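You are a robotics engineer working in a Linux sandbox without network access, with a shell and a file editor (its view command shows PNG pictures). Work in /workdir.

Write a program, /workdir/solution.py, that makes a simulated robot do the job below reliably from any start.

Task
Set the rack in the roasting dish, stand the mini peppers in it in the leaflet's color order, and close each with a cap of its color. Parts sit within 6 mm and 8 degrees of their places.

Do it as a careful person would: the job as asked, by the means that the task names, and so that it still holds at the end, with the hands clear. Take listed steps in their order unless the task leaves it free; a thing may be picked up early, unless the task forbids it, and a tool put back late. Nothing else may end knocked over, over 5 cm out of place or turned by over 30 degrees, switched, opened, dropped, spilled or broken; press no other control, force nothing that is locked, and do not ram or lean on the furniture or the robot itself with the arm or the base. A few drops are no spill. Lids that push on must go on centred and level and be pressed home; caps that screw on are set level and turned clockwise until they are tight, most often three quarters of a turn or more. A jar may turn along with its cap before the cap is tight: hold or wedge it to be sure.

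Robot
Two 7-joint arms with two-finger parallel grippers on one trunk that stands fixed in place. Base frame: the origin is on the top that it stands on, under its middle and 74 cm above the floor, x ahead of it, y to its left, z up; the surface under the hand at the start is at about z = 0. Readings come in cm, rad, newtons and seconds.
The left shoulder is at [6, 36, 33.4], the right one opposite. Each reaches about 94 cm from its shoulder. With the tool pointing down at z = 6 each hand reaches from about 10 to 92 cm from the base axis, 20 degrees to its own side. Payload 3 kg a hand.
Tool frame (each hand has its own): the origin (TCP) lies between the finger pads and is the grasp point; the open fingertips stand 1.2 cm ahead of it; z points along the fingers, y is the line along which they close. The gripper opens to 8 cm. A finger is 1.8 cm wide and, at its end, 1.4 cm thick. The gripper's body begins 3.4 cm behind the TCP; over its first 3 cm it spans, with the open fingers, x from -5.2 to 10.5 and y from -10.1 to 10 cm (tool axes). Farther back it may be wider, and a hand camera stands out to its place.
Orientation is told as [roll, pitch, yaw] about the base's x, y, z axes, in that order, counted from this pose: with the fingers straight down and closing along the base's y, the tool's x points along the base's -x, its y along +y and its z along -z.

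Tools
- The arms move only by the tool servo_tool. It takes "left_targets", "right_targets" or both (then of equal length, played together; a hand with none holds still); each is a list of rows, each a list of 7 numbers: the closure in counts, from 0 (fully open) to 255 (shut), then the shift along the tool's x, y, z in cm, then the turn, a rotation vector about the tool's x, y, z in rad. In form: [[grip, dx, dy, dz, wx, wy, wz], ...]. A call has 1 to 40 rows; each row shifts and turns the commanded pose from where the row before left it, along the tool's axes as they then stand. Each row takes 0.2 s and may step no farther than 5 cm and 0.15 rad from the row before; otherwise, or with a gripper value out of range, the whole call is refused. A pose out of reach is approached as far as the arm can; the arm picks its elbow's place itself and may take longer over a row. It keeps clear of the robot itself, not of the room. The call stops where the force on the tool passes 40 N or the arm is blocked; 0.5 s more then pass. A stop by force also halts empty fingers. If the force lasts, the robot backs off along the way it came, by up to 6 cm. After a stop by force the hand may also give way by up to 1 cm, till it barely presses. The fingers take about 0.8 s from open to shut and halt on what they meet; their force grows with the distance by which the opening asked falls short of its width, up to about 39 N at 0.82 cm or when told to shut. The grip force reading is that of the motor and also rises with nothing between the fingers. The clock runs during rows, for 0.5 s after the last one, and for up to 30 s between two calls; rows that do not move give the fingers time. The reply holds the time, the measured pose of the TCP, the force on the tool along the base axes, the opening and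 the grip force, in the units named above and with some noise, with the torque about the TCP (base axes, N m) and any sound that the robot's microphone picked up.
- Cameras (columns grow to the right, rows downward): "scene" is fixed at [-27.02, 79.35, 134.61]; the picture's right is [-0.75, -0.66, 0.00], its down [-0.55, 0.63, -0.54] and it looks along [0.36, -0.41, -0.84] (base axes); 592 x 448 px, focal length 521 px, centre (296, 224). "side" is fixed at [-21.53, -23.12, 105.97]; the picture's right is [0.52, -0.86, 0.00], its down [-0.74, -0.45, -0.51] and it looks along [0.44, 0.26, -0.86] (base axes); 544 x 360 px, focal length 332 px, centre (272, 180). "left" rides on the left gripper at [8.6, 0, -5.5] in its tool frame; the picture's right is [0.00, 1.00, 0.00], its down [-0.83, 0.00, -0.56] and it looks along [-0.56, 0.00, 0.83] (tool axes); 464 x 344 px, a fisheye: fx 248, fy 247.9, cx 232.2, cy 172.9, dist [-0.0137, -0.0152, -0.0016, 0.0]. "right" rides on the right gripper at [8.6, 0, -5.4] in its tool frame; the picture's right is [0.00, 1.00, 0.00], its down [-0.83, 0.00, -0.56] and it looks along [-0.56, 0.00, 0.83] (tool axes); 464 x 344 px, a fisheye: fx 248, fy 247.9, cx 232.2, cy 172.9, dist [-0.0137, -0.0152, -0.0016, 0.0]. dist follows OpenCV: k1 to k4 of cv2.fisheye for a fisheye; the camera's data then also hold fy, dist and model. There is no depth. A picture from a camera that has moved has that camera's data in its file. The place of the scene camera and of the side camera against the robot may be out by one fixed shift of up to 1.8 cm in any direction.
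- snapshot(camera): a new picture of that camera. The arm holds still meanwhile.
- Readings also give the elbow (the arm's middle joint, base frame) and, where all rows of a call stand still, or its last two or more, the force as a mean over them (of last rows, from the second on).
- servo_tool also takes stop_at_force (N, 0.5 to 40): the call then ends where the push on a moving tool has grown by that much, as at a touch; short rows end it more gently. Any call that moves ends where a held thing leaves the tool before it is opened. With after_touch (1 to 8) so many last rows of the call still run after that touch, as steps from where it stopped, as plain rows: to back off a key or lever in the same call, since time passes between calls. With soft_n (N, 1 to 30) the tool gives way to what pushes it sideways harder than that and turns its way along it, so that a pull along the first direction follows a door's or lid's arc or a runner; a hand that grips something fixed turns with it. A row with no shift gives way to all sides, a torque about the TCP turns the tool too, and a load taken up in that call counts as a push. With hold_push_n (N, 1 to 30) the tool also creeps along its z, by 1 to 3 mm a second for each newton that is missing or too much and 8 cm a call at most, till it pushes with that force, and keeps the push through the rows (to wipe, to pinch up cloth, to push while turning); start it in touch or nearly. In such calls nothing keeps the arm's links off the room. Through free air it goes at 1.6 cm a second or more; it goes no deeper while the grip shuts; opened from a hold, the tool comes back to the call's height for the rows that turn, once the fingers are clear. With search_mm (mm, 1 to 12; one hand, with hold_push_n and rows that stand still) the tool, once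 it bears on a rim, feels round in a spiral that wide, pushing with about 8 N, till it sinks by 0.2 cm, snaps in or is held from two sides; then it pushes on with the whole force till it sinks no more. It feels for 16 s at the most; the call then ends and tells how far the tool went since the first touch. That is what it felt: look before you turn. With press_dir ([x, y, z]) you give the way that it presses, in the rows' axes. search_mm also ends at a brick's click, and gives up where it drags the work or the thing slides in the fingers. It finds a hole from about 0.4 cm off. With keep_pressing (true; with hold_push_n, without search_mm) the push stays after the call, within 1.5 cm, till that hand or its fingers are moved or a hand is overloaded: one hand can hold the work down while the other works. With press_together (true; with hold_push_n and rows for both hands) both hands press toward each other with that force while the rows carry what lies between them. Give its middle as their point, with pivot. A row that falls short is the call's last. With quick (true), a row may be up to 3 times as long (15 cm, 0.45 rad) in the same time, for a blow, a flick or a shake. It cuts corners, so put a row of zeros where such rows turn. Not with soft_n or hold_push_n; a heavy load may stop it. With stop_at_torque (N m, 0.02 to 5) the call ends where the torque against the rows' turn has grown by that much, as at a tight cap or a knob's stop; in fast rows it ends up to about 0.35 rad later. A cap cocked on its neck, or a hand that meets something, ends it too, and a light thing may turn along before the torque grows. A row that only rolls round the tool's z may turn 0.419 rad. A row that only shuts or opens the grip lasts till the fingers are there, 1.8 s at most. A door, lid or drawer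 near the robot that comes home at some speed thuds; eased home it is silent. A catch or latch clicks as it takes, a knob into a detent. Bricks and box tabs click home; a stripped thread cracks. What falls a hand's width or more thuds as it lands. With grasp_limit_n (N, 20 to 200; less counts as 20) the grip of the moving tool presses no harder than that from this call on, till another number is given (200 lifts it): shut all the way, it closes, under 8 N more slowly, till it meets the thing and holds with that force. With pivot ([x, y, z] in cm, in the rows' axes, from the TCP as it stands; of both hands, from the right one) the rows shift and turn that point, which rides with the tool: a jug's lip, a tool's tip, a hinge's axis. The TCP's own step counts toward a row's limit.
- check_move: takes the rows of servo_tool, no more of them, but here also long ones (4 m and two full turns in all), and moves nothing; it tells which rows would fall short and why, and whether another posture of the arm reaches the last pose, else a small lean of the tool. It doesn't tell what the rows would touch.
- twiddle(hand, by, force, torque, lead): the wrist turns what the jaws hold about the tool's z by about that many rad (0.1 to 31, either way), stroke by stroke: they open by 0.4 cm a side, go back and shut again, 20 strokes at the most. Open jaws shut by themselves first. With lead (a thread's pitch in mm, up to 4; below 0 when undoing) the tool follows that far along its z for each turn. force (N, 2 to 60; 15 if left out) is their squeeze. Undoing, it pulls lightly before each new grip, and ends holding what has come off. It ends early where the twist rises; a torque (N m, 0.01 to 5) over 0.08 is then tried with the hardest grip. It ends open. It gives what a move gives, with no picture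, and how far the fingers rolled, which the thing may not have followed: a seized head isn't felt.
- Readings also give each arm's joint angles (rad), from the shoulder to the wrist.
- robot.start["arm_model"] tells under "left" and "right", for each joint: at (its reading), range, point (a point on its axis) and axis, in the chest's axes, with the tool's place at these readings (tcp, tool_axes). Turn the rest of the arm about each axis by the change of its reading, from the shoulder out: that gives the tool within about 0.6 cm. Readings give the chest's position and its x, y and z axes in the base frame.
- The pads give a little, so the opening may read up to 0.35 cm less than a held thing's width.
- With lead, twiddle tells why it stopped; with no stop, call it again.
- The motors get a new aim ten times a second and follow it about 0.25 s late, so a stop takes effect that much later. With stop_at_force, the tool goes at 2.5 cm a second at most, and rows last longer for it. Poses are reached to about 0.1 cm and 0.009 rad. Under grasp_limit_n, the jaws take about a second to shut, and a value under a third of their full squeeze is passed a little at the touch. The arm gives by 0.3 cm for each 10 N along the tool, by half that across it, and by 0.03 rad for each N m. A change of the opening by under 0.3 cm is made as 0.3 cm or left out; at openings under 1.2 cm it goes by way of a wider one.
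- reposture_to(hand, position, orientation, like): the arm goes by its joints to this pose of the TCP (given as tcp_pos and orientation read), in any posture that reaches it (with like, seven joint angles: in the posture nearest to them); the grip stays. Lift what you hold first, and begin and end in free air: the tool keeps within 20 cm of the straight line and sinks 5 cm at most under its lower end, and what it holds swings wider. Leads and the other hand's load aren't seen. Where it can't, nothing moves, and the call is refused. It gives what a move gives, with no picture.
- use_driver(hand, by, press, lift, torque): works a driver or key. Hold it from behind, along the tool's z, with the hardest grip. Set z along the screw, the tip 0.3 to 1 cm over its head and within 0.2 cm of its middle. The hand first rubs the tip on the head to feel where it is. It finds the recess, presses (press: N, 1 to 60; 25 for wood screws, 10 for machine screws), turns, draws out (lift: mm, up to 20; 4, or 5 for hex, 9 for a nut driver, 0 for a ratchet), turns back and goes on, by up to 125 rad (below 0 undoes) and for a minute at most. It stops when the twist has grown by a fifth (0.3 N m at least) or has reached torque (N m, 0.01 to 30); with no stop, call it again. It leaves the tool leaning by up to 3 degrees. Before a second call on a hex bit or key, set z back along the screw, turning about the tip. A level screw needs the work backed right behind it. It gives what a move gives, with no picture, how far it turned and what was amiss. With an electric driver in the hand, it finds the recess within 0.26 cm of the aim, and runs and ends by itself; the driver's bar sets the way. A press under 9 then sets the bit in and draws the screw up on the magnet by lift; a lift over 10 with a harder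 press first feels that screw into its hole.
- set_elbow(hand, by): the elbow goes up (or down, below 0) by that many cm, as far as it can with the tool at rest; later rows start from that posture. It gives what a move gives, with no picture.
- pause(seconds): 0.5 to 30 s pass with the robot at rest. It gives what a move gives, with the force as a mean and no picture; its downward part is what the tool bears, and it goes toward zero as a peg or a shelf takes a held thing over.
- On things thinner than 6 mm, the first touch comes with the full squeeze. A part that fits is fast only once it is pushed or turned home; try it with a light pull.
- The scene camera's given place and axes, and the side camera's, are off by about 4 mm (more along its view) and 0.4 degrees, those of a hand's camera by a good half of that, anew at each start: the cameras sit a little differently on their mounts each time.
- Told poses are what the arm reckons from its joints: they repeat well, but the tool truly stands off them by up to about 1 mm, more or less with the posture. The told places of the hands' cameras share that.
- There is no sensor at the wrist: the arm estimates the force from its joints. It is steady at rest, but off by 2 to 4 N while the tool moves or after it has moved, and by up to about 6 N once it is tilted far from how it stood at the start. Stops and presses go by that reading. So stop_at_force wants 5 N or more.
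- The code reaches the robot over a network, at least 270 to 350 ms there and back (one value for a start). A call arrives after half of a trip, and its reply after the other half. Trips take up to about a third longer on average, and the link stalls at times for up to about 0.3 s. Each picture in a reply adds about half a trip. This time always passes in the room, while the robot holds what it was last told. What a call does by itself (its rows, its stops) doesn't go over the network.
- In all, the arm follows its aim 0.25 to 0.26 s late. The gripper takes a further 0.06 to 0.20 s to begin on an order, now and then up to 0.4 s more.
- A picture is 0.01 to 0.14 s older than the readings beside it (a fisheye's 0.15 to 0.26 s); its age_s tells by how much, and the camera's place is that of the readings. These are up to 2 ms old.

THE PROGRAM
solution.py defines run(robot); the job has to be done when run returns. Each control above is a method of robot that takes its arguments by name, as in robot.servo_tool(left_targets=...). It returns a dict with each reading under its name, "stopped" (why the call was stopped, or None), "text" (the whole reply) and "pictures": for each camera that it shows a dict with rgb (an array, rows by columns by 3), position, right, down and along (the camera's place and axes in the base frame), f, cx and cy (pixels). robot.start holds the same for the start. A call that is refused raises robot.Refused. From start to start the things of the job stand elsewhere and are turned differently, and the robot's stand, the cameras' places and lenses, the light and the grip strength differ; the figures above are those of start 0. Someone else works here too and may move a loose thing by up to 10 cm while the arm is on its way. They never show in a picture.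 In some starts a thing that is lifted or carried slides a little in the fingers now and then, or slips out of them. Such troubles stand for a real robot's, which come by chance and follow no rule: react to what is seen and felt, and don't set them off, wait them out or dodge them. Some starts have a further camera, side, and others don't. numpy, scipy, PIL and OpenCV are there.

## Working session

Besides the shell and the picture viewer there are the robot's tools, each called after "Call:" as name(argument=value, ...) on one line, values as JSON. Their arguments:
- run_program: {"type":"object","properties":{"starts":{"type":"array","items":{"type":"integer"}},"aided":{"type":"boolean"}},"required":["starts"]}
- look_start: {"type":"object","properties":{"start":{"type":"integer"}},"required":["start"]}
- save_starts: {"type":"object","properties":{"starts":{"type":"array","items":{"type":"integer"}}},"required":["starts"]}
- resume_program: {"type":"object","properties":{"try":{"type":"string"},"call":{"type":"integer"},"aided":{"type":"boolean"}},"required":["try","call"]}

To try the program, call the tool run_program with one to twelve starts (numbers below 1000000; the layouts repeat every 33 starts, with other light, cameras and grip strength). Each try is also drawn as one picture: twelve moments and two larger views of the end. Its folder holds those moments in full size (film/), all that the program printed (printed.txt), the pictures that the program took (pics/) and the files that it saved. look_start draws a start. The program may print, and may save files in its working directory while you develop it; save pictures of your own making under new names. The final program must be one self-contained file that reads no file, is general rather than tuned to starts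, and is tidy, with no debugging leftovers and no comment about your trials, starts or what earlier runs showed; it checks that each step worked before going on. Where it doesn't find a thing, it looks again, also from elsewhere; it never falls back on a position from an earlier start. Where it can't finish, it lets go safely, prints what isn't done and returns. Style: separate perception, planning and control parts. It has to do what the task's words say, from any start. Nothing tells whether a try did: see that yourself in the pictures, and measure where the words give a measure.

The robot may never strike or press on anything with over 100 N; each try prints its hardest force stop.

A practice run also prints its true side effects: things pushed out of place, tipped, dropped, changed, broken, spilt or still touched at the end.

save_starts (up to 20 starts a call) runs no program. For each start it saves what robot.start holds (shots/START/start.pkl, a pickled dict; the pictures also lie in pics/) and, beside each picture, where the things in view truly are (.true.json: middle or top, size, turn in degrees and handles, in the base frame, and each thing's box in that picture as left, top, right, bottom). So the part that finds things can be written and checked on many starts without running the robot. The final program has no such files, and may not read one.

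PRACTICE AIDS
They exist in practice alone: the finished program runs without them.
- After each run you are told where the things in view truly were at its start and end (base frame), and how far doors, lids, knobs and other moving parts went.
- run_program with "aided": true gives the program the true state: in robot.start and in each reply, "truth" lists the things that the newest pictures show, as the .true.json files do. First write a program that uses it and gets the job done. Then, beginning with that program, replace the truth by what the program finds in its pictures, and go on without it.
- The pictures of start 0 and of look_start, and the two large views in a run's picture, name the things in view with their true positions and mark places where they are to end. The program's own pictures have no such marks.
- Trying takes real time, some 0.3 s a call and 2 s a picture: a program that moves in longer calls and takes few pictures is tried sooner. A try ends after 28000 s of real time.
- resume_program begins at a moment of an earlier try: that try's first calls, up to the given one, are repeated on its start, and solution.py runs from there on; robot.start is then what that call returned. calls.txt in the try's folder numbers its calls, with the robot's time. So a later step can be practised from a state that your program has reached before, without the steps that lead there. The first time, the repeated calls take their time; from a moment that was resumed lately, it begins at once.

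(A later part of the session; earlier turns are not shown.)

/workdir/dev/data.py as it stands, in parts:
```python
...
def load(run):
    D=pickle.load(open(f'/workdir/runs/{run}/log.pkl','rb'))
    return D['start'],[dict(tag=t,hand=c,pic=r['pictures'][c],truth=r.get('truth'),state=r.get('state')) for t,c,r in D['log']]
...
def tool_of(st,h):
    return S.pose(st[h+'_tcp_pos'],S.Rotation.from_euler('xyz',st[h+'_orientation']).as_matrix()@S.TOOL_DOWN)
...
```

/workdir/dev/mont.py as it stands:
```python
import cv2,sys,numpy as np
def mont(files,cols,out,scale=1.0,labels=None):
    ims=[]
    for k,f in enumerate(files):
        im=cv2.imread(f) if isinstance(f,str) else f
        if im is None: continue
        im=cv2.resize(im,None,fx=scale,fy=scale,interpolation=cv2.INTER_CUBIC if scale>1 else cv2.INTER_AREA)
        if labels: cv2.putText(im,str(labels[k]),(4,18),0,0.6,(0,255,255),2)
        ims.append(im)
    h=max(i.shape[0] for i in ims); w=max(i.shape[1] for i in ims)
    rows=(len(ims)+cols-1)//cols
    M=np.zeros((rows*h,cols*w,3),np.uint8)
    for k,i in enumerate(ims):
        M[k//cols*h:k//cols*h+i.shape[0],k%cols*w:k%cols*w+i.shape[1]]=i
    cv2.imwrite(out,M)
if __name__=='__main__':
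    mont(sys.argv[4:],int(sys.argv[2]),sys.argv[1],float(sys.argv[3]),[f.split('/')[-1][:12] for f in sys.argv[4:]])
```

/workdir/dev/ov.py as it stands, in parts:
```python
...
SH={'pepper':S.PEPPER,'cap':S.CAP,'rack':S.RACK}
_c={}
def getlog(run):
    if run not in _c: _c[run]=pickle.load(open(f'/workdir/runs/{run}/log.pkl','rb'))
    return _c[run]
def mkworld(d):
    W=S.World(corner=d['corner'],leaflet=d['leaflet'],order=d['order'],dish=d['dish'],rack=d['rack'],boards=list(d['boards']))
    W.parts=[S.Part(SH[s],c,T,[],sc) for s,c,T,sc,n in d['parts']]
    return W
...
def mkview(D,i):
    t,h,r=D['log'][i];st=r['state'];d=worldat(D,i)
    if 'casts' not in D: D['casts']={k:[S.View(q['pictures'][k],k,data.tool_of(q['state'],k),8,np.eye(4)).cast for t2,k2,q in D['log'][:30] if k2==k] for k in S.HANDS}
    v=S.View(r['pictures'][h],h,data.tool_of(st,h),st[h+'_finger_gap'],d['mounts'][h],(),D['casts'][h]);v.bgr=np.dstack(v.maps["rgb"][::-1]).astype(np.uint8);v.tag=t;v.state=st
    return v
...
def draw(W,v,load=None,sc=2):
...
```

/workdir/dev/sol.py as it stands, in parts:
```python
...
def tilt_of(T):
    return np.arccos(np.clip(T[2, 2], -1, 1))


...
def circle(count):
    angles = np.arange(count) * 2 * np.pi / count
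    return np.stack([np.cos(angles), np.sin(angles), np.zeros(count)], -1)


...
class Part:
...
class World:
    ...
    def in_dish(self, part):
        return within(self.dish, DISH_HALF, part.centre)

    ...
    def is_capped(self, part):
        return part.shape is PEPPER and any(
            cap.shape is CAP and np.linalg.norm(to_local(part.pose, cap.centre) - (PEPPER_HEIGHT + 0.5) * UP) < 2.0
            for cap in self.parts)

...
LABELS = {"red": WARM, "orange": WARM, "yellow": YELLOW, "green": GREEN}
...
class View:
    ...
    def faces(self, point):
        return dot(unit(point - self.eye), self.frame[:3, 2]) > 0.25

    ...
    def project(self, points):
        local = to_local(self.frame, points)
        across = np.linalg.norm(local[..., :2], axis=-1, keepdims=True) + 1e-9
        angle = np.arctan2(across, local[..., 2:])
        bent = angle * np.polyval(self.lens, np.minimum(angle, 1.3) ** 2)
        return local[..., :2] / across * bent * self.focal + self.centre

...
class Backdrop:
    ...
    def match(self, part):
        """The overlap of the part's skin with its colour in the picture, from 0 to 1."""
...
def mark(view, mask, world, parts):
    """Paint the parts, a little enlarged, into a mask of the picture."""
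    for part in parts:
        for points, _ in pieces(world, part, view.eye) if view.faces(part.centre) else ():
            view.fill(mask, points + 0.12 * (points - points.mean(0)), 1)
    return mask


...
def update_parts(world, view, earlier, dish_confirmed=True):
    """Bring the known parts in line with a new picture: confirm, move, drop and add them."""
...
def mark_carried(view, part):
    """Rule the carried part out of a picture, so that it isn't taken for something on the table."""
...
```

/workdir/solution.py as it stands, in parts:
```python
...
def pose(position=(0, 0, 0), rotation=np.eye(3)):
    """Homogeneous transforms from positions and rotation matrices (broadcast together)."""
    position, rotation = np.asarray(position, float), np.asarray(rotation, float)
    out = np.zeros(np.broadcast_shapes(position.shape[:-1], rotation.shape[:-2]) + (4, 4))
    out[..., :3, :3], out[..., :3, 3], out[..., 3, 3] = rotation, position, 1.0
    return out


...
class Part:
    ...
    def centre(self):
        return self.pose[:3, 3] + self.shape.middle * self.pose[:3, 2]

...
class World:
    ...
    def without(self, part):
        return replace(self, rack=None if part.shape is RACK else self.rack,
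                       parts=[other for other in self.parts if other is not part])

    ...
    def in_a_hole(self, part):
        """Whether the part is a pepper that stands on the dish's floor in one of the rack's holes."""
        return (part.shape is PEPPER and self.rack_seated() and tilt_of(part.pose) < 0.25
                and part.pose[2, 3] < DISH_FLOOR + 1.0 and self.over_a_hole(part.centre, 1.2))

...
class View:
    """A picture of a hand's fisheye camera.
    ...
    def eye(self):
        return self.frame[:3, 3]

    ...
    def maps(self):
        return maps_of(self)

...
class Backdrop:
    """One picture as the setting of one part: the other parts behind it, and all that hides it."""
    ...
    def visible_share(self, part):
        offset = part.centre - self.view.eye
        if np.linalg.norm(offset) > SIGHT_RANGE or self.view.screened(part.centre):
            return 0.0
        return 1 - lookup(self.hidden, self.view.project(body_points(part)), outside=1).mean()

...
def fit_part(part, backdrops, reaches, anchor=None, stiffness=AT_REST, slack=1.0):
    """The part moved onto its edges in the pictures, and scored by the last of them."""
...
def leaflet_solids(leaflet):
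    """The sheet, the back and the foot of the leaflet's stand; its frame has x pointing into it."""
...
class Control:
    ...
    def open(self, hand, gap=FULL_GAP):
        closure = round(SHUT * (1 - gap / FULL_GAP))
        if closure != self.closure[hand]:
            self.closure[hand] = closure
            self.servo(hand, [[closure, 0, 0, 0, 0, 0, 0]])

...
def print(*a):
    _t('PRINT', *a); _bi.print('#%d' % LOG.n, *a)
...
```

```bash
cd /workdir && cp /tmp/final_v3.py solution.py && cat dev/data.py | head -60 && cat > dev/r388.py <<'EOF'
"""views rebuilt from the saved pictures of a try without a log"""
import sys,json,glob,os;sys.path.insert(0,'/workdir/dev')
from ov import *
np.set_printoptions(precision=2,suppress=True,linewidth=200)
D=getlog('060_start388');last=D['worlds'][max(D['worlds'])]
def cam(p): return S.pose(p['position'],S.Rotation.from_matrix(np.array([p['right'],p['down'],p['along']]).T).as_matrix())
REL={}
for t,h,r in D['log']:
    REL[h]=np.linalg.inv(cam(r['pictures'][h]))@data.tool_of(r['state'],h)
def raw(name,run='059_start388'):
    p=json.load(open(f'/workdir/runs/{run}/pics/{name}.json'));p['rgb']=cv2.imread(f'/workdir/runs/{run}/pics/{name}.png')[:,:,::-1].copy();return p
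NAMES=[os.path.basename(f)[:-4] for f in sorted(glob.glob('/workdir/runs/059_start388/pics/*.png')) if not os.path.basename(f).startswith('000')]
CASTS={h:[] for h in S.HANDS}
for n in NAMES[:40]:
    h=n.split('_')[1];p=raw(n);CASTS[h].append(S.View(p,h,cam(p)@REL[h],8,np.eye(4)).cast)
def view(n,gap=8.0):
    h=n.split('_')[1];p=raw(n)
    v=S.View(p,h,cam(p)@REL[h],gap,last['mounts'][h],S.leaflet_solids(last['leaflet']),CASTS[h]);v.bgr=p['rgb'][:,:,::-1].copy();v.tag=n
    return v
def filled():
    W=mkworld(last);W.parts=[p for p in W.parts if p.shape is S.PEPPER and W.in_a_hole(p)]
    for p in W.parts: p.proven=True;p.score=0.9
    return W
if __name__=='__main__':
    W=filled();ims=[];lab=[]
    for n,g in [('262_right',7),('304_right',4.8),('309_right',6.5),('325_left',4.5),('330_left',6),('341_left',4.5),('346_left',6)]:
        v=view(n,g);out=[]
        for p in W.parts:
            b=S.Backdrop(W,v,p,W.without(p).parts);sh=b.visible_share(p)
            out.append('%s(%.0f,%.0f) vis%.2f s%.2f'%(p.colour[0],*p.centre[:2],sh,S.fit_part(p,[b],(0.8,0.5,0.4,0.3)).score if sh>0.5 else -1))
        print(n,out)
        if n[:3] in('330','346','309'):
            ims+=[draw(W,v),cv2.resize((np.dstack([v.maps['colours'][i] for i in (1,2,0)])*255).astype(np.uint8),None,fx=2,fy=2)]
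    mont(ims,2,'/workdir/view/a.png',0.75)
EOF
python3 dev/r388.py
```

```text
import sys,pickle,glob,json,numpy as np,cv2
sys.path.insert(0,'/workdir/dev')
from mont import mont
RUNS=['007_start4','007_start17']+['008_start%d'%i for i in (0,1,9,12,19,23,28,31)]
def load(run):
    D=pickle.load(open(f'/workdir/runs/{run}/log.pkl','rb'))
    return D['start'],[dict(tag=t,hand=c,pic=r['pictures'][c],truth=r.get('truth'),state=r.get('state')) for t,c,r in D['log']]
def truth(run):
    i=int(run.split('start')[1])%33;th={}
    for f in glob.glob(f'/workdir/shots/{i}/pics/*.true.json'):
        for t in json.load(open(f))['things']: th[(t['name'],tuple(t['centre']))]=t
    return list(th.values())
def bgr(p): return np.ascontiguousarray(p['rgb'][:,:,::-1])
import sol as S
def tool_of(st,h):
    return S.pose(st[h+'_tcp_pos'],S.Rotation.from_euler('xyz',st[h+'_orientation']).as_matrix()@S.TOOL_DOWN)
def views(run,mounts=None):
    s,L=load(run);V=[]
    for l in L:
        h=l['hand'];v=S.View(l['pic'],h,tool_of(l['state'],h),l['state'][h+'_finger_gap'],np.eye(4) if mounts is None else mounts[h])
        v.bgr=bgr(l['pic']);v.truth=l['truth'];v.tool=tool_of(l['state'],h);v.tag=l['tag'];V.append(v)
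    return V
def tpose(run,name,z=0):
    t=[t for t in truth(run) if name in t['name']][0];return S.flat_pose(*t['centre'][:2],np.radians(t['yaw']),z)
def bright(im): return cv2.convertScaleAbs(im,alpha=min(2.2,235/np.percentile(im,98)))
def dots(im,uv,col,sc=1,r=1):
    for p in uv.reshape(-1,2):
        if np.isfinite(p).all() and abs(p).max()<3000: cv2.circle(im,tuple((((p+0.5)*sc-0.5)*16).astype(int)),int(r*16),col,-1,cv2.LINE_AA,4)
262_right ['o(26,23) vis0.00 s-1.00', 'g(26,16) vis0.00 s-1.00', 'r(35,24) vis0.00 s-1.00', 'y(26,8) vis0.00 s-1.00', 'g(35,8) vis0.00 s-1.00', 'r(26,-0) vis0.34 s-1.00', 'o(35,-0) vis0.64 s0.00', 'y(35,16) vis0.00 s-1.00']
304_right ['o(26,23) vis1.00 s0.78', 'g(26,16) vis1.00 s0.98', 'r(35,24) vis0.82 s0.95', 'y(26,8) vis0.71 s0.96', 'g(35,8) vis1.00 s0.89', 'r(26,-0) vis0.10 s-1.00', 'o(35,-0) vis1.00 s0.95', 'y(35,16) vis1.00 s0.08']
309_right ['o(26,23) vis1.00 s0.87', 'g(26,16) vis1.00 s0.99', 'r(35,24) vis0.84 s0.95', 'y(26,8) vis0.83 s0.97', 'g(35,8) vis1.00 s0.90', 'r(26,-0) vis0.28 s-1.00', 'o(35,-0) vis1.00 s0.96', 'y(35,16) vis1.00 s0.89']
325_left ['o(26,23) vis1.00 s0.20', 'g(26,16) vis0.30 s-1.00', 'r(35,24) vis0.31 s-1.00', 'y(26,8) vis0.00 s-1.00', 'g(35,8) vis0.00 s-1.00', 'r(26,-0) vis0.01 s-1.00', 'o(35,-0) vis0.00 s-1.00', 'y(35,16) vis0.75 s0.42']
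330_left ['o(26,23) vis1.00 s0.35', 'g(26,16) vis0.54 s0.94', 'r(35,24) vis0.74 s0.83', 'y(26,8) vis0.00 s-1.00', 'g(35,8) vis0.14 s-1.00', 'r(26,-0) vis0.00 s-1.00', 'o(35,-0) vis0.00 s-1.00', 'y(35,16) vis0.85 s0.59']
341_left ['o(26,23) vis1.00 s0.38', 'g(26,16) vis1.00 s0.50', 'r(35,24) vis0.24 s-1.00', 'y(26,8) vis0.94 s0.91', 'g(35,8) vis0.30 s-1.00', 'r(26,-0) vis1.00 s0.98', 'o(35,-0) vis0.38 s-1.00', 'y(35,16) vis1.00 s0.00']
346_left ['o(26,23) vis0.98 s0.38', 'g(26,16) vis1.00 s0.33', 'r(35,24) vis0.47 s-1.00', 'y(26,8) vis1.00 s0.88', 'g(35,8) vis0.00 s-1.00', 'r(26,-0) vis1.00 s0.99', 'o(35,-0) vis0.91 s0.91', 'y(35,16) vis1.00 s0.37']
```

View /workdir/view/a.png

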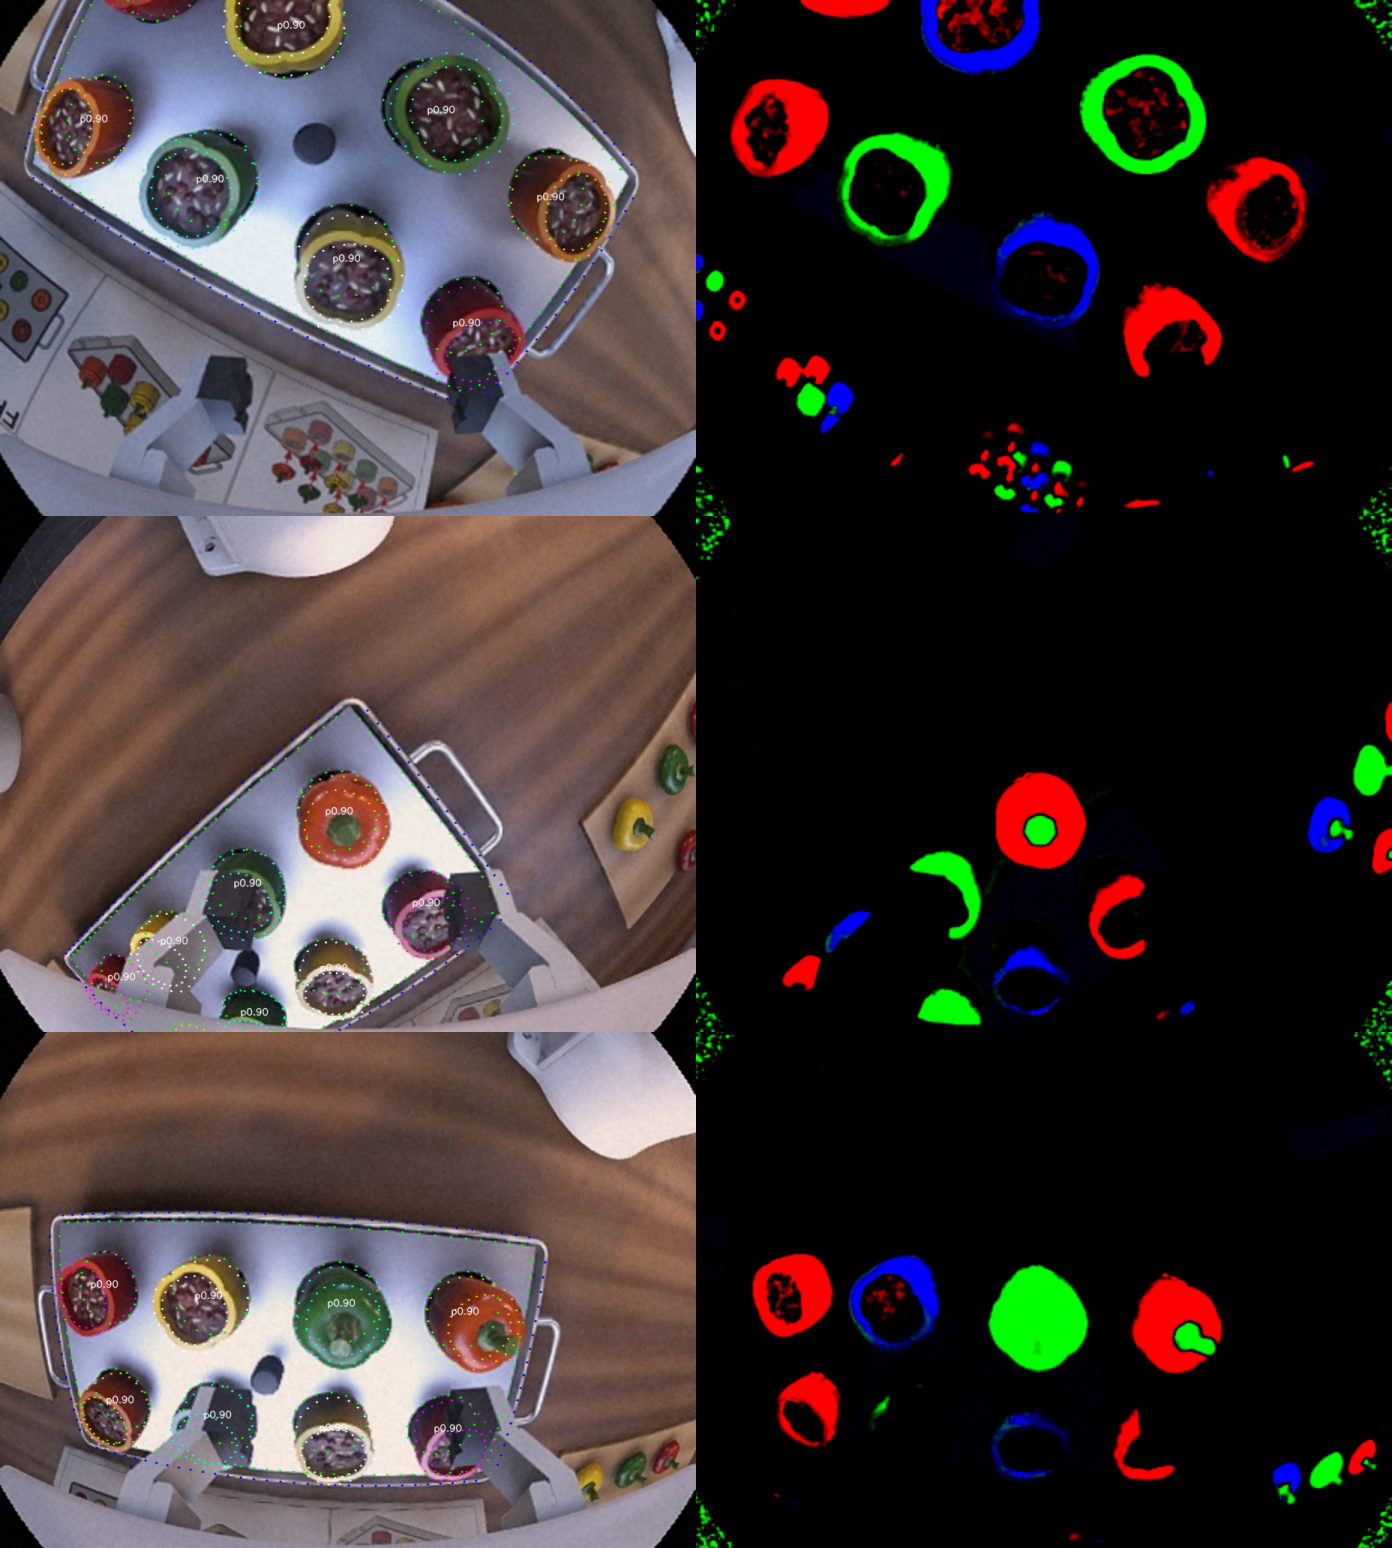

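```bash
cd /workdir && cat > /tmp/g.py <<'EOF'
import glob,re,collections
rows=[]
for f in sorted(glob.glob('/workdir/runs/0[3-6]*/trace.txt')):
    t=open(f).read()
    if 'stand_back' not in t: continue
    tail=t[t.rindex('stand_back'):]
    for m in re.finditer(r'(\w+) (pepper|cap) c\[([-\d., ]+)\] tilt(\d+) s([\d.]+) v(\d)( UNPROVEN)?',tail):
        x,y,z=map(float,m.group(3).split(','))
        if not(15<x<45 and -8<y<42): rows.append((f.split('/')[-2],m.group(1),m.group(2),x,y,z,m.group(4),m.group(5),m.group(6),m.group(7) or 'PROVEN'))
print(len(glob.glob('/workdir/runs/0[3-6]*/trace.txt')),len(rows),collections.Counter((r[1],r[2],r[-1]) for r in rows))
for r in rows:
    if r[-1]=='PROVEN' and r[0]>'040': print(r)
EOF
python3 /tmp/g.py
cat > /tmp/s.py <<'EOF'
import sys;sys.path.insert(0,'/workdir/dev')
from r388 import *
W=mkworld(D['worlds'][min(D['worlds'])]);W.parts=[];rec=[]
seen=set()
for n in NAMES:
    k=int(n[:3])
    if not n.endswith('left') or k>260: continue
    v=view(n);S.update_parts(W,v,rec);rec=rec[-3:]+[v]
    print(n,[(str(p),p.centre.round(0).tolist(),round(np.degrees(S.tilt_of(p.pose))),round(p.score,2),p.proven) for p in W.parts if p.centre[1]>60 and p.centre[0]<38])
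    if k>100: break
EOF
python3 /tmp/s.py
```

```text
121 201 Counter({('yellow', 'pepper', ' UNPROVEN'): 115, ('red', 'pepper', ' UNPROVEN'): 43, ('red', 'cap', ' UNPROVEN'): 11, ('red', 'cap', 'PROVEN'): 7, ('orange', 'cap', 'PROVEN'): 6, ('green', 'cap', 'PROVEN'): 5, ('yellow', 'cap', 'PROVEN'): 5, ('yellow', 'pepper', 'PROVEN'): 4, ('yellow', 'cap', ' UNPROVEN'): 2, ('orange', 'pepper', 'PROVEN'): 1, ('green', 'pepper', 'PROVEN'): 1, ('red', 'pepper', 'PROVEN'): 1})
('054_start345', 'red', 'cap', 47.12, 7.64, 1.9, '131', '0.98', '3', 'PROVEN')
('054_start348', 'red', 'cap', 45.69, 48.05, 2.18, '1', '0.97', '3', 'PROVEN')
('054_start348', 'red', 'cap', 33.79, 57.82, 1.34, '7', '0.98', '3', 'PROVEN')
('056_start357', 'yellow', 'pepper', 2.17, 86.37, 2.43, '77', '0.80', '3', 'PROVEN')
004_left []
007_left [('yellow pepper', [12.0, 95.0, 3.0], 85, np.float64(0.81), False), ('yellow pepper', [11.0, 91.0, 2.0], 85, np.float64(0.98), False)]
026_left [('yellow pepper', [12.0, 95.0, 3.0], 85, np.float64(0.81), False), ('yellow pepper', [11.0, 91.0, 2.0], 85, np.float64(0.98), False)]
028_left [('yellow pepper', [12.0, 95.0, 3.0], 85, np.float64(0.81), False), ('yellow pepper', [11.0, 91.0, 2.0], 85, np.float64(0.98), False)]
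031_left [('yellow pepper', [12.0, 95.0, 3.0], 85, np.float64(0.81), False), ('yellow pepper', [11.0, 91.0, 2.0], 85, np.float64(0.98), False)]
043_left [('yellow pepper', [12.0, 95.0, 3.0], 85, np.float64(0.81), False), ('yellow pepper', [11.0, 91.0, 2.0], 85, np.float64(0.98), False)]
047_left [('yellow pepper', [12.0, 95.0, 3.0], 85, np.float64(0.81), False), ('yellow pepper', [11.0, 91.0, 2.0], 85, np.float64(0.98), False)]
051_left [('yellow pepper', [12.0, 95.0, 3.0], 85, np.float64(0.81), False), ('yellow pepper', [11.0, 91.0, 2.0], 85, np.float64(0.98), False)]
060_left [('yellow pepper', [12.0, 95.0, 3.0], 85, np.float64(0.81), False), ('yellow pepper', [11.0, 91.0, 2.0], 85, np.float64(0.98), False)]
063_left [('yellow pepper', [12.0, 95.0, 3.0], 85, np.float64(0.81), False), ('yellow pepper', [11.0, 90.0, 2.0], 85, np.float64(0.75), np.False_)]
067_left [('yellow pepper', [12.0, 95.0, 3.0], 85, np.float64(0.81), False), ('yellow pepper', [11.0, 90.0, 2.0], 85, np.float64(0.75), np.False_)]
073_left [('yellow pepper', [12.0, 95.0, 3.0], 85, np.float64(0.81), False), ('yellow pepper', [11.0, 90.0, 2.0], 85, np.float64(0.75), np.False_)]
077_left [('yellow pepper', [12.0, 95.0, 3.0], 85, np.float64(0.81), False), ('yellow pepper', [11.0, 90.0, 2.0], 85, np.float64(0.75), np.False_)]
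086_left [('yellow pepper', [12.0, 95.0, 3.0], 85, np.float64(0.81), False), ('yellow pepper', [11.0, 90.0, 2.0], 85, np.float64(0.75), np.False_)]
091_left [('yellow pepper', [12.0, 95.0, 3.0], 85, np.float64(0.81), False), ('yellow pepper', [11.0, 90.0, 2.0], 85, np.float64(0.75), np.False_)]
204_left [('yellow pepper', [12.0, 95.0, 3.0], 85, np.float64(0.81), False), ('yellow pepper', [11.0, 90.0, 2.0], 85, np.float64(0.75), np.False_)]
```

```bash
cd /workdir && nproc && cat > /tmp/sp.py <<'EOF'
import sys,glob,pickle;sys.path.insert(0,'/workdir/dev')
from ov import *
import ov
from multiprocessing import Pool
def sprawl(b,part,gap):
    view=b.view
    per_cm=view.focal[0]/np.linalg.norm(part.centre-view.eye)
    own=S.mark(view,np.zeros_like(b.hidden),b.world,[part])
    free=(view.maps['colours'][S.LABELS[part.colour]]>0.5)&(b.hidden==0)&(b.behind==S.DULL)
    k=int(gap*per_cm)//2*2+1
    joined=cv2.morphologyEx((free|own).astype(np.uint8),cv2.MORPH_CLOSE,np.ones((k,k),np.uint8))
    n,lab=cv2.connectedComponents(joined)
    mine=np.bincount(lab[own>0]).argmax()
    return np.sum((lab==mine)&free&(own==0))/per_cm**2
def ring(b,part,R):
    view=b.view
    per_cm=view.focal[0]/np.linalg.norm(part.centre-view.eye)
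    own=S.mark(view,np.zeros_like(b.hidden),b.world,[part])
    free=(view.maps['colours'][S.LABELS[part.colour]]>0.5)&(b.hidden==0)&(b.behind==S.DULL)
    d=cv2.circle(np.zeros_like(own),tuple(int(x) for x in view.project(part.centre)),int(R*per_cm),1,-1)
    return np.sum((d>own)&free)/per_cm**2
def one(run):
    D=getlog(run);out=[]
    for i in sorted(D['worlds']):
        d=D['worlds'][i];W=mkworld(d)
        if W.dish is None: continue
        v=mkview(D,i);l=d['load']
        if l: S.mark_carried(v,S.Part(SH[l[0]],l[1],l[2]))
        for p in W.parts:
            if not v.faces(p.centre): continue
            b=S.Backdrop(W,v,p,W.without(p).parts)
            if b.visible_share(p)<0.7: continue
            out.append((run,i,str(p),*p.centre,np.degrees(S.tilt_of(p.pose)),np.linalg.norm(p.centre-v.eye),b.match(p),bool(W.in_dish(p)),bool(W.in_a_hole(p)),bool(W.is_capped(p)),sprawl(b,p,1.5),ring(b,p,6),ring(b,p,8)))
    ov._c.clear();return out
if __name__=='__main__':
    runs=[f.split('/')[-2] for f in sorted(glob.glob('/workdir/runs/0[4-6]*/log.pkl'))]
    runs=[r for r in runs if int(r.split('start')[1])>=300][-36:];print(runs)
    with Pool(4) as P: R=sum(P.map(one,runs,1),[])
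    pickle.dump(R,open('/tmp/sp.pkl','wb'));print(len(R))
EOF
export OMP_NUM_THREADS=1 OPENBLAS_NUM_THREADS=1; time timeout 560 python3 /tmp/sp.py
```

```text
2
['041_start311', '041_start320', '042_start322', '042_start323', '042_start324', '042_start325', '042_start326', '042_start327', '042_start328', '042_start329', '042_start330', '042_start331', '042_start332', '054_start344', '054_start345', '054_start346', '054_start347', '054_start348', '054_start349', '054_start350', '054_start351', '055_start345', '055_start346', '055_start347', '055_start348', '055_start352', '055_start353', '056_start354', '056_start355', '056_start356', '056_start357', '056_start358', '056_start359', '056_start360', '056_start361', '060_start388']
15913
real	1m11.486s
user	2m5.775s
sys	0m2.332s
```

```bash
cd /workdir && cat > /tmp/sp2.py <<'EOF'
import pickle,numpy as np,sys
R=pickle.load(open('/tmp/sp.pkl','rb'))
def ghost(r): return r[4]>72 and r[3]<36 or r[4]>84
G=[r for r in R if ghost(r)];T=[r for r in R if not ghost(r) and not r[11]]
for name,X in (('ghost',G),('real',T),('real far from dish',[r for r in T if not r[9]])):
    A=np.array([r[-3:] for r in X]);print(name,len(X));print(np.percentile(A,[0,5,25,50,75,95,99,99.9,100],axis=0).round(1).T)
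f=lambda r:[round(float(x),2) if isinstance(x,float) else x for x in r]
print('ghosts with good match')
for r in G:
    if r[8]>0.72: print(f(r))
print('real with big sprawl')
for r in sorted(T,key=lambda r:-r[-3])[:25]: print(f(r))
H=[r for r in R if r[10] and not r[11]];m=np.array([r[8] for r in H]);print('in hole',len(H),np.histogram(m,np.arange(0,1.05,.1))[0])
EOF
python3 /tmp/sp2.py | cut -c1-170 | head -120
cat > /tmp/s3.py <<'EOF'
import sys;sys.path.insert(0,'/workdir/dev');sys.path.insert(0,'/tmp')
from r388 import *
from sp import sprawl,ring
W=mkworld(last);W.parts=[];rec=[]
for n in NAMES:
    k=int(n[:3])
    if k<352 or k>420: continue
    v=view(n);S.update_parts(W,v,rec);rec=rec[-3:]+[v];o=[]
    for p in W.parts:
        b=S.Backdrop(W,v,p,W.without(p).parts)
        if p.centre[1]>72 and p.centre[0]<36 and v.faces(p.centre) and b.visible_share(p)>.7: o.append('%s%s t%.0f s%.2f%s sp%.0f r%.0f'%(p.colour[0],p.shape.name[0],np.degrees(S.tilt_of(p.pose)),p.score,'P'*int(p.proven),sprawl(b,p,1.5),ring(b,p,8)))
    print(n,o)
EOF
python3 /tmp/s3.py
```

```text
ghost 111
[[ 0.1  2.5 15.9 29.6 41.4 66.5 97.8 99.2 99.4]
 [ 0.1  1.3  5.4  8.2 10.  19.4 25.  38.6 40.2]
 [ 0.1  2.4  8.5 10.7 14.5 29.3 41.9 53.  54.3]]
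real 14506
[[ 0.   0.   0.   0.   0.   0.7  1.8  5.   8.1]
 [ 0.   0.   0.   0.   0.1  0.9  2.   4.4  8.1]
 [ 0.   0.   0.   0.1  0.4  1.5  3.3  6.2 15.8]]
real far from dish 5315
[[ 0.   0.   0.   0.   0.   0.2  1.3  4.6  6.9]
 [ 0.   0.   0.   0.   0.   0.4  1.2  3.1  5.6]
 [ 0.   0.   0.   0.   0.1  1.1  2.6  7.2 15.8]]
ghosts with good match
['042_start323', 75, 'red pepper', 12.92, 92.65, 2.51, 84.98, 51.58, 0.81, False, False, False, 0.09, 0.09, 0.09]
['042_start332', 17, 'yellow pepper', 11.17, 100.63, 2.5, 85.01, 48.95, 0.77, False, False, False, 65.96, 9.16, 15.82]
['042_start332', 17, 'yellow pepper', 5.41, 105.35, 2.45, 84.31, 53.45, 0.78, False, False, False, 47.25, 18.63, 31.22]
['054_start344', 17, 'yellow pepper', 5.68, 99.9, 2.46, 84.53, 52.81, 0.76, False, False, False, 40.22, 18.96, 27.71]
['054_start344', 17, 'yellow pepper', 1.86, 84.24, 2.6, 86.62, 42.33, 0.77, False, False, False, 60.72, 6.32, 10.69]
['054_start347', 17, 'yellow pepper', 1.27, 100.89, 2.45, 83.25, 53.12, 0.73, False, False, False, 53.96, 25.1, 42.12]
['054_start349', 59, 'yellow pepper', 11.51, 85.94, 2.5, 85.04, 46.78, 0.89, False, False, False, 2.24, 2.24, 2.24]
['054_start349', 59, 'yellow pepper', 11.65, 91.14, 2.48, 84.93, 49.28, 0.85, False, False, False, 3.0, 1.93, 2.84]
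['054_start349', 59, 'yellow pepper', 8.77, 81.52, 2.49, 84.94, 46.68, 0.81, False, False, False, 2.83, 0.71, 2.62]
['055_start352', 305, 'yellow pepper', 9.75, 95.38, 2.5, 84.87, 52.56, 0.72, False, False, False, 8.8, 7.41, 8.8]
['055_start352', 363, 'yellow pepper', 1.99, 85.96, 2.53, 85.55, 52.42, 0.88, False, False, False, 30.24, 3.08, 4.24]
['055_start352', 363, 'yellow pepper', 10.15, 95.96, 2.48, 84.8, 54.22, 0.73, False, False, False, 29.58, 8.94, 11.81]
['055_start352', 391, 'red pepper', 37.75, 97.66, 2.95, 1.41, 54.79, 0.74, False, False, False, 57.25, 5.81, 11.18]
['055_start352', 406, 'yellow cap', 2.11, 90.71, 2.24, 127.5, 49.81, 0.75, False, False, False, 13.39, 10.97, 13.83]
['055_start352', 407, 'yellow pepper', 1.95, 86.03, 2.47, 85.41, 52.6, 0.88, False, False, False, 30.77, 1.84, 3.19]
['055_start352', 450, 'yellow pepper', 1.98, 86.01, 2.48, 85.25, 46.4, 0.72, False, False, False, 51.24, 5.32, 7.77]
['055_start352', 450, 'yellow cap', 1.89, 90.78, 2.23, 128.59, 49.74, 0.8, False, False, False, 14.6, 11.26, 14.68]
['055_start352', 451, 'yellow pepper', 2.0, 85.99, 2.5, 85.47, 52.37, 0.84, False, False, False, 26.44, 1.78, 2.9]
['055_start352', 465, 'yellow pepper', 1.98, 85.99, 2.46, 85.64, 44.2, 0.74, False, False, False, 37.61, 4.38, 6.51]
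['055_start352', 465, 'yellow cap', 1.88, 90.9, 2.13, 127.46, 47.55, 0.81, False, False, False, 13.75, 9.67, 13.46]
['055_start352', 479, 'yellow pepper', 1.98, 86.05, 2.45, 84.84, 44.56, 0.73, False, False, False, 39.19, 5.2, 7.78]
['055_start352', 479, 'yellow cap', 2.25, 90.91, 2.14, 127.99, 47.75, 0.73, False, False, False, 15.16, 12.35, 15.31]
['055_start352', 507, 'yellow pepper', 1.98, 86.02, 2.43, 85.29, 44.35, 0.73, False, False, False, 40.04, 4.83, 7.0]
['055_start352', 522, 'yellow pepper', 1.97, 86.02, 2.45, 85.36, 52.48, 0.91, False, False, False, 25.26, 0.99, 2.19]
['055_start352', 522, 'yellow pepper', 10.26, 96.13, 2.38, 82.37, 54.29, 0.75, False, False, False, 11.55, 8.15, 10.54]
['055_start352', 606, 'red pepper', 37.84, 97.34, 3.04, 2.77, 54.42, 0.73, False, False, False, 55.67, 6.4, 11.22]
['055_start352', 608, 'yellow pepper', 1.99, 86.02, 2.5, 85.35, 52.18, 0.79, False, False, False, 26.34, 3.45, 4.87]
['055_start352', 608, 'yellow pepper', 10.27, 96.14, 2.42, 76.29, 54.01, 0.75, False, False, False, 27.94, 8.02, 10.62]
['056_start354', 31, 'yellow pepper', 3.33, 86.54, 2.52, 85.26, 45.09, 0.75, False, False, False, 47.33, 2.02, 8.92]
['056_start357', 34, 'yellow pepper', 9.34, 92.8, 2.49, 84.89, 43.25, 0.83, False, False, False, 0.33, 0.33, 0.33]
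['056_start357', 55, 'yellow pepper', 8.59, 94.23, 2.52, 85.16, 38.61, 0.77, False, False, False, 1.94, 1.96, 2.59]
['056_start357', 55, 'yellow pepper', 2.21, 86.38, 2.43, 79.14, 37.51, 0.8, False, False, False, 0.09, 0.09, 0.23]
['056_start357', 55, 'yellow pepper', 4.75, 91.54, 2.85, 97.5, 38.7, 0.83, False, False, False, 3.24, 2.68, 3.77]
['056_start357', 58, 'yellow pepper', 2.17, 86.37, 2.43, 77.07, 40.41, 0.79, False, False, False, 0.11, 0.11, 0.35]
['056_start357', 58, 'yellow pepper', 5.22, 90.84, 3.35, 109.7, 41.04, 0.81, False, False, False, 7.42, 6.68, 7.61]
real with big sprawl
['056_start361', 42, 'green pepper', 27.22, 20.31, 3.3, 0.01, 19.89, 0.84, True, True, False, 8.05, 8.05, 8.05]
['054_start347', 105, 'green cap', 22.16, 23.66, 6.5, 0.0, 39.77, 1.0, True, False, False, 7.9, 7.64, 7.9]
['055_start353', 47, 'green pepper', 35.68, 15.67, 3.3, 0.01, 17.06, 0.17, True, False, False, 7.8, 7.8, 7.83]
['056_start358', 39, 'red pepper', 19.74, -13.39, 3.91, 0.3, 15.22, 0.93, False, False, False, 6.92, 2.13, 6.83]
['042_start325', 26, 'orange cap', 52.04, 50.62, 1.74, 26.42, 51.57, 0.03, False, False, False, 6.92, 5.62, 8.86]
['042_start325', 27, 'orange cap', 52.04, 50.62, 1.74, 26.42, 51.8, 0.04, False, False, False, 6.55, 5.5, 8.29]
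['056_start361', 75, 'green cap', 27.53, 20.31, 6.5, 0.0, 24.13, 0.99, True, False, False, 6.54, 4.88, 6.74]
['056_start361', 41, 'yellow pepper', 27.95, 12.2, 3.3, 0.01, 35.41, 0.82, True, True, False, 6.48, 6.46, 6.48]
['054_start347', 107, 'green cap', 22.16, 23.66, 6.5, 0.0, 35.78, 0.99, True, False, False, 6.1, 6.16, 6.16]
['056_start356', 38, 'orange cap', 47.41, 51.89, 2.27, 1.55, 50.7, 0.1, False, False, False, 5.81, 4.26, 6.19]
['054_start347', 108, 'green cap', 22.16, 23.66, 6.5, 0.0, 36.05, 0.99, True, False, False, 5.66, 5.79, 5.79]
['054_start345', 63, 'green cap', 27.87, 22.72, 6.5, 0.0, 25.08, 0.99, True, False, False, 5.49, 4.55, 5.49]
['054_start347', 102, 'red cap', 43.62, 26.84, 1.95, 133.82, 22.03, 0.88, False, False, False, 5.39, 1.14, 3.98]
['056_start359', 54, 'yellow pepper', 26.85, 15.04, 3.3, 0.0, 29.81, 0.85, True, True, False, 5.33, 5.33, 5.33]
['056_start361', 74, 'green cap', 27.54, 20.34, 6.5, 0.0, 21.56, 0.99, True, False, False, 5.25, 3.11, 5.0]
['056_start358', 80, 'orange cap', 52.23, 50.78, 1.72, 31.13, 53.08, 0.15, False, False, False, 4.72, 4.95, 5.13]
['055_start347', 128, 'yellow cap', 21.55, 15.77, 6.5, 0.0, 35.1, 0.97, True, False, False, 4.51, 4.23, 4.51]
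['060_start388', 43, 'red pepper', 34.69, 23.89, 3.3, 0.03, 35.92, 0.97, True, True, False, 4.43, 0.44, 4.28]
['055_start345', 46, 'orange pepper', 27.36, 30.84, 3.3, 0.03, 38.39, 0.91, True, True, False, 4.41, 4.46, 5.75]
['055_start346', 40, 'red pepper', 29.96, -16.06, 3.98, 0.58, 13.99, 0.91, False, False, False, 4.38, 2.89, 4.38]
['055_start346', 41, 'red pepper', 29.96, -16.04, 3.97, 0.28, 14.05, 0.95, False, False, False, 4.35, 1.64, 4.35]
['056_start361', 49, 'yellow pepper', 27.94, 12.18, 3.3, 0.01, 35.3, 0.86, True, True, False, 4.3, 4.3, 4.3]
['042_start325', 19, 'orange pepper', 28.25, -13.46, 3.94, 1.72, 14.52, 0.98, False, False, False, 4.29, 0.45, 4.03]
['042_start322', 38, 'red pepper', 34.79, 23.45, 3.3, 0.01, 36.22, 0.98, True, True, False, 4.27, 0.49, 5.18]
['056_start361', 47, 'green pepper', 27.22, 20.31, 3.3, 0.04, 21.82, 0.87, True, True, False, 4.24, 4.24, 4.24]
in hole 4305 [   3    0    0    2    9   14   37   89  455 3696]
352_left []
354_left ['yp t107 s0.68 sp85 r45', 'yp t85 s0.77 sp88 r50']
357_left ['yp t107 s0.68 sp98 r32', 'yp t85 s0.66 sp85 r46', 'yp t82 s0.70 sp78 r45', 'yp t84 s0.81 sp113 r27']
359_left ['yp t125 s0.67 sp54 r28', 'yp t84 s0.69 sp58 r33', 'yp t85 s0.79 sp76 r23']
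361_left ['yp t125 s0.66 sp52 r27', 'yp t85 s0.61 sp77 r37', 'yp t87 s0.83 sp46 r31']
364_left ['yp t125 s0.69 sp29 r25', 'yp t102 s0.81 sp44 r15', 'yp t87 s0.78 sp44 r18']
366_left ['yp t125 s0.68 sp26 r25', 'yp t87 s0.70 sp33 r21', 'yp t101 s0.84P sp41 r13', 'yp t82 s0.75 sp43 r12']
368_left ['yp t125 s0.67 sp30 r23', 'yp t87 s0.65 sp31 r27', 'yp t101 s0.77P sp31 r14']
372_left ['yp t109 s0.69 sp30 r22', 'yp t115 s0.79P sp48 r27', 'yp t88 s0.76 sp46 r19', 'yp t97 s0.77 sp27 r27']
375_left ['yp t109 s0.66 sp15 r15', 'yp t140 s0.74P sp16 r10', 'yp t97 s0.65 sp18 r16', 'yp t86 s0.69 sp17 r17']
378_left ['yp t108 s0.69 sp10 r11', 'yp t107 s0.70 sp12 r12', 'yp t83 s0.76 sp2 r6']
383_left ['yp t108 s0.67 sp4 r5', 'yp t94 s0.84P sp3 r6', 'yp t106 s0.70 sp4 r5', 'yp t88 s0.77 sp4 r7', 'yp t94 s0.69 sp7 r6']
385_left ['yp t108 s0.60 sp14 r10', 'yp t106 s0.61 sp10 r8', 'yp t83 s0.74 sp13 r12', 'yp t94 s0.64 sp11 r10']
391_left ['yp t108 s0.61 sp12 r12', 'yp t86 s0.73 sp26 r18', 'yp t163 s0.75 sp19 r19']
393_left ['yp t163 s0.67 sp20 r20', 'yp t92 s0.73 sp21 r14', 'yp t86 s0.76 sp22 r19']
395_left ['yp t92 s0.73 sp45 r23', 'yp t86 s0.76 sp49 r32', 'yp t85 s0.89 sp8 r8', 'yp t84 s0.86 sp46 r34']
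398_left ['yp t121 s0.74P sp4 r8', 'yp t85 s0.78 sp43 r8', 'yp t85 s0.74 sp14 r9', 'yp t86 s0.82 sp11 r11']
400_left ['yp t88 s0.88P sp26 r9', 'yp t92 s0.73 sp22 r20', 'yp t85 s0.72 sp3 r3', 'yp t84 s0.78 sp22 r21']
404_left ['yp t92 s0.72 sp7 r7', 'yp t98 s0.68 sp18 r12', 'yp t84 s0.61 sp17 r18']
407_left ['yp t109 s0.86P sp28 r18', 'yp t92 s0.72 sp38 r22', 'yp t98 s0.68 sp80 r5']
410_left ['yp t86 s0.70 sp10 r10', 'yp t89 s0.81P sp11 r12', 'yp t180 s0.73 sp11 r12', 'yp t87 s0.78 sp22 r19']
413_left ['yp t92 s0.72 sp8 r10', 'yp t86 s0.66 sp7 r7', 'yp t110 s0.80P sp8 r8', 'yp t87 s0.71 sp10 r6', 'yp t172 s0.80 sp8 r9']
417_left ['yp t90 s0.80P sp13 r12', 'yp t92 s0.72 sp4 r9', 'yp t86 s0.67 sp40 r10', 'yp t85 s0.79 sp20 r10', 'yp t176 s0.70 sp8 r9', 'yp t86 s0.79 sp13 r13']
420_left ['yp t92 s0.71 sp32 r17', 'yp t86 s0.62 sp73 r5', 'yp t83 s0.78 sp15 r16', 'yp t179 s0.71 sp43 r16', 'yp t84 s0.86P sp13 r12']
```

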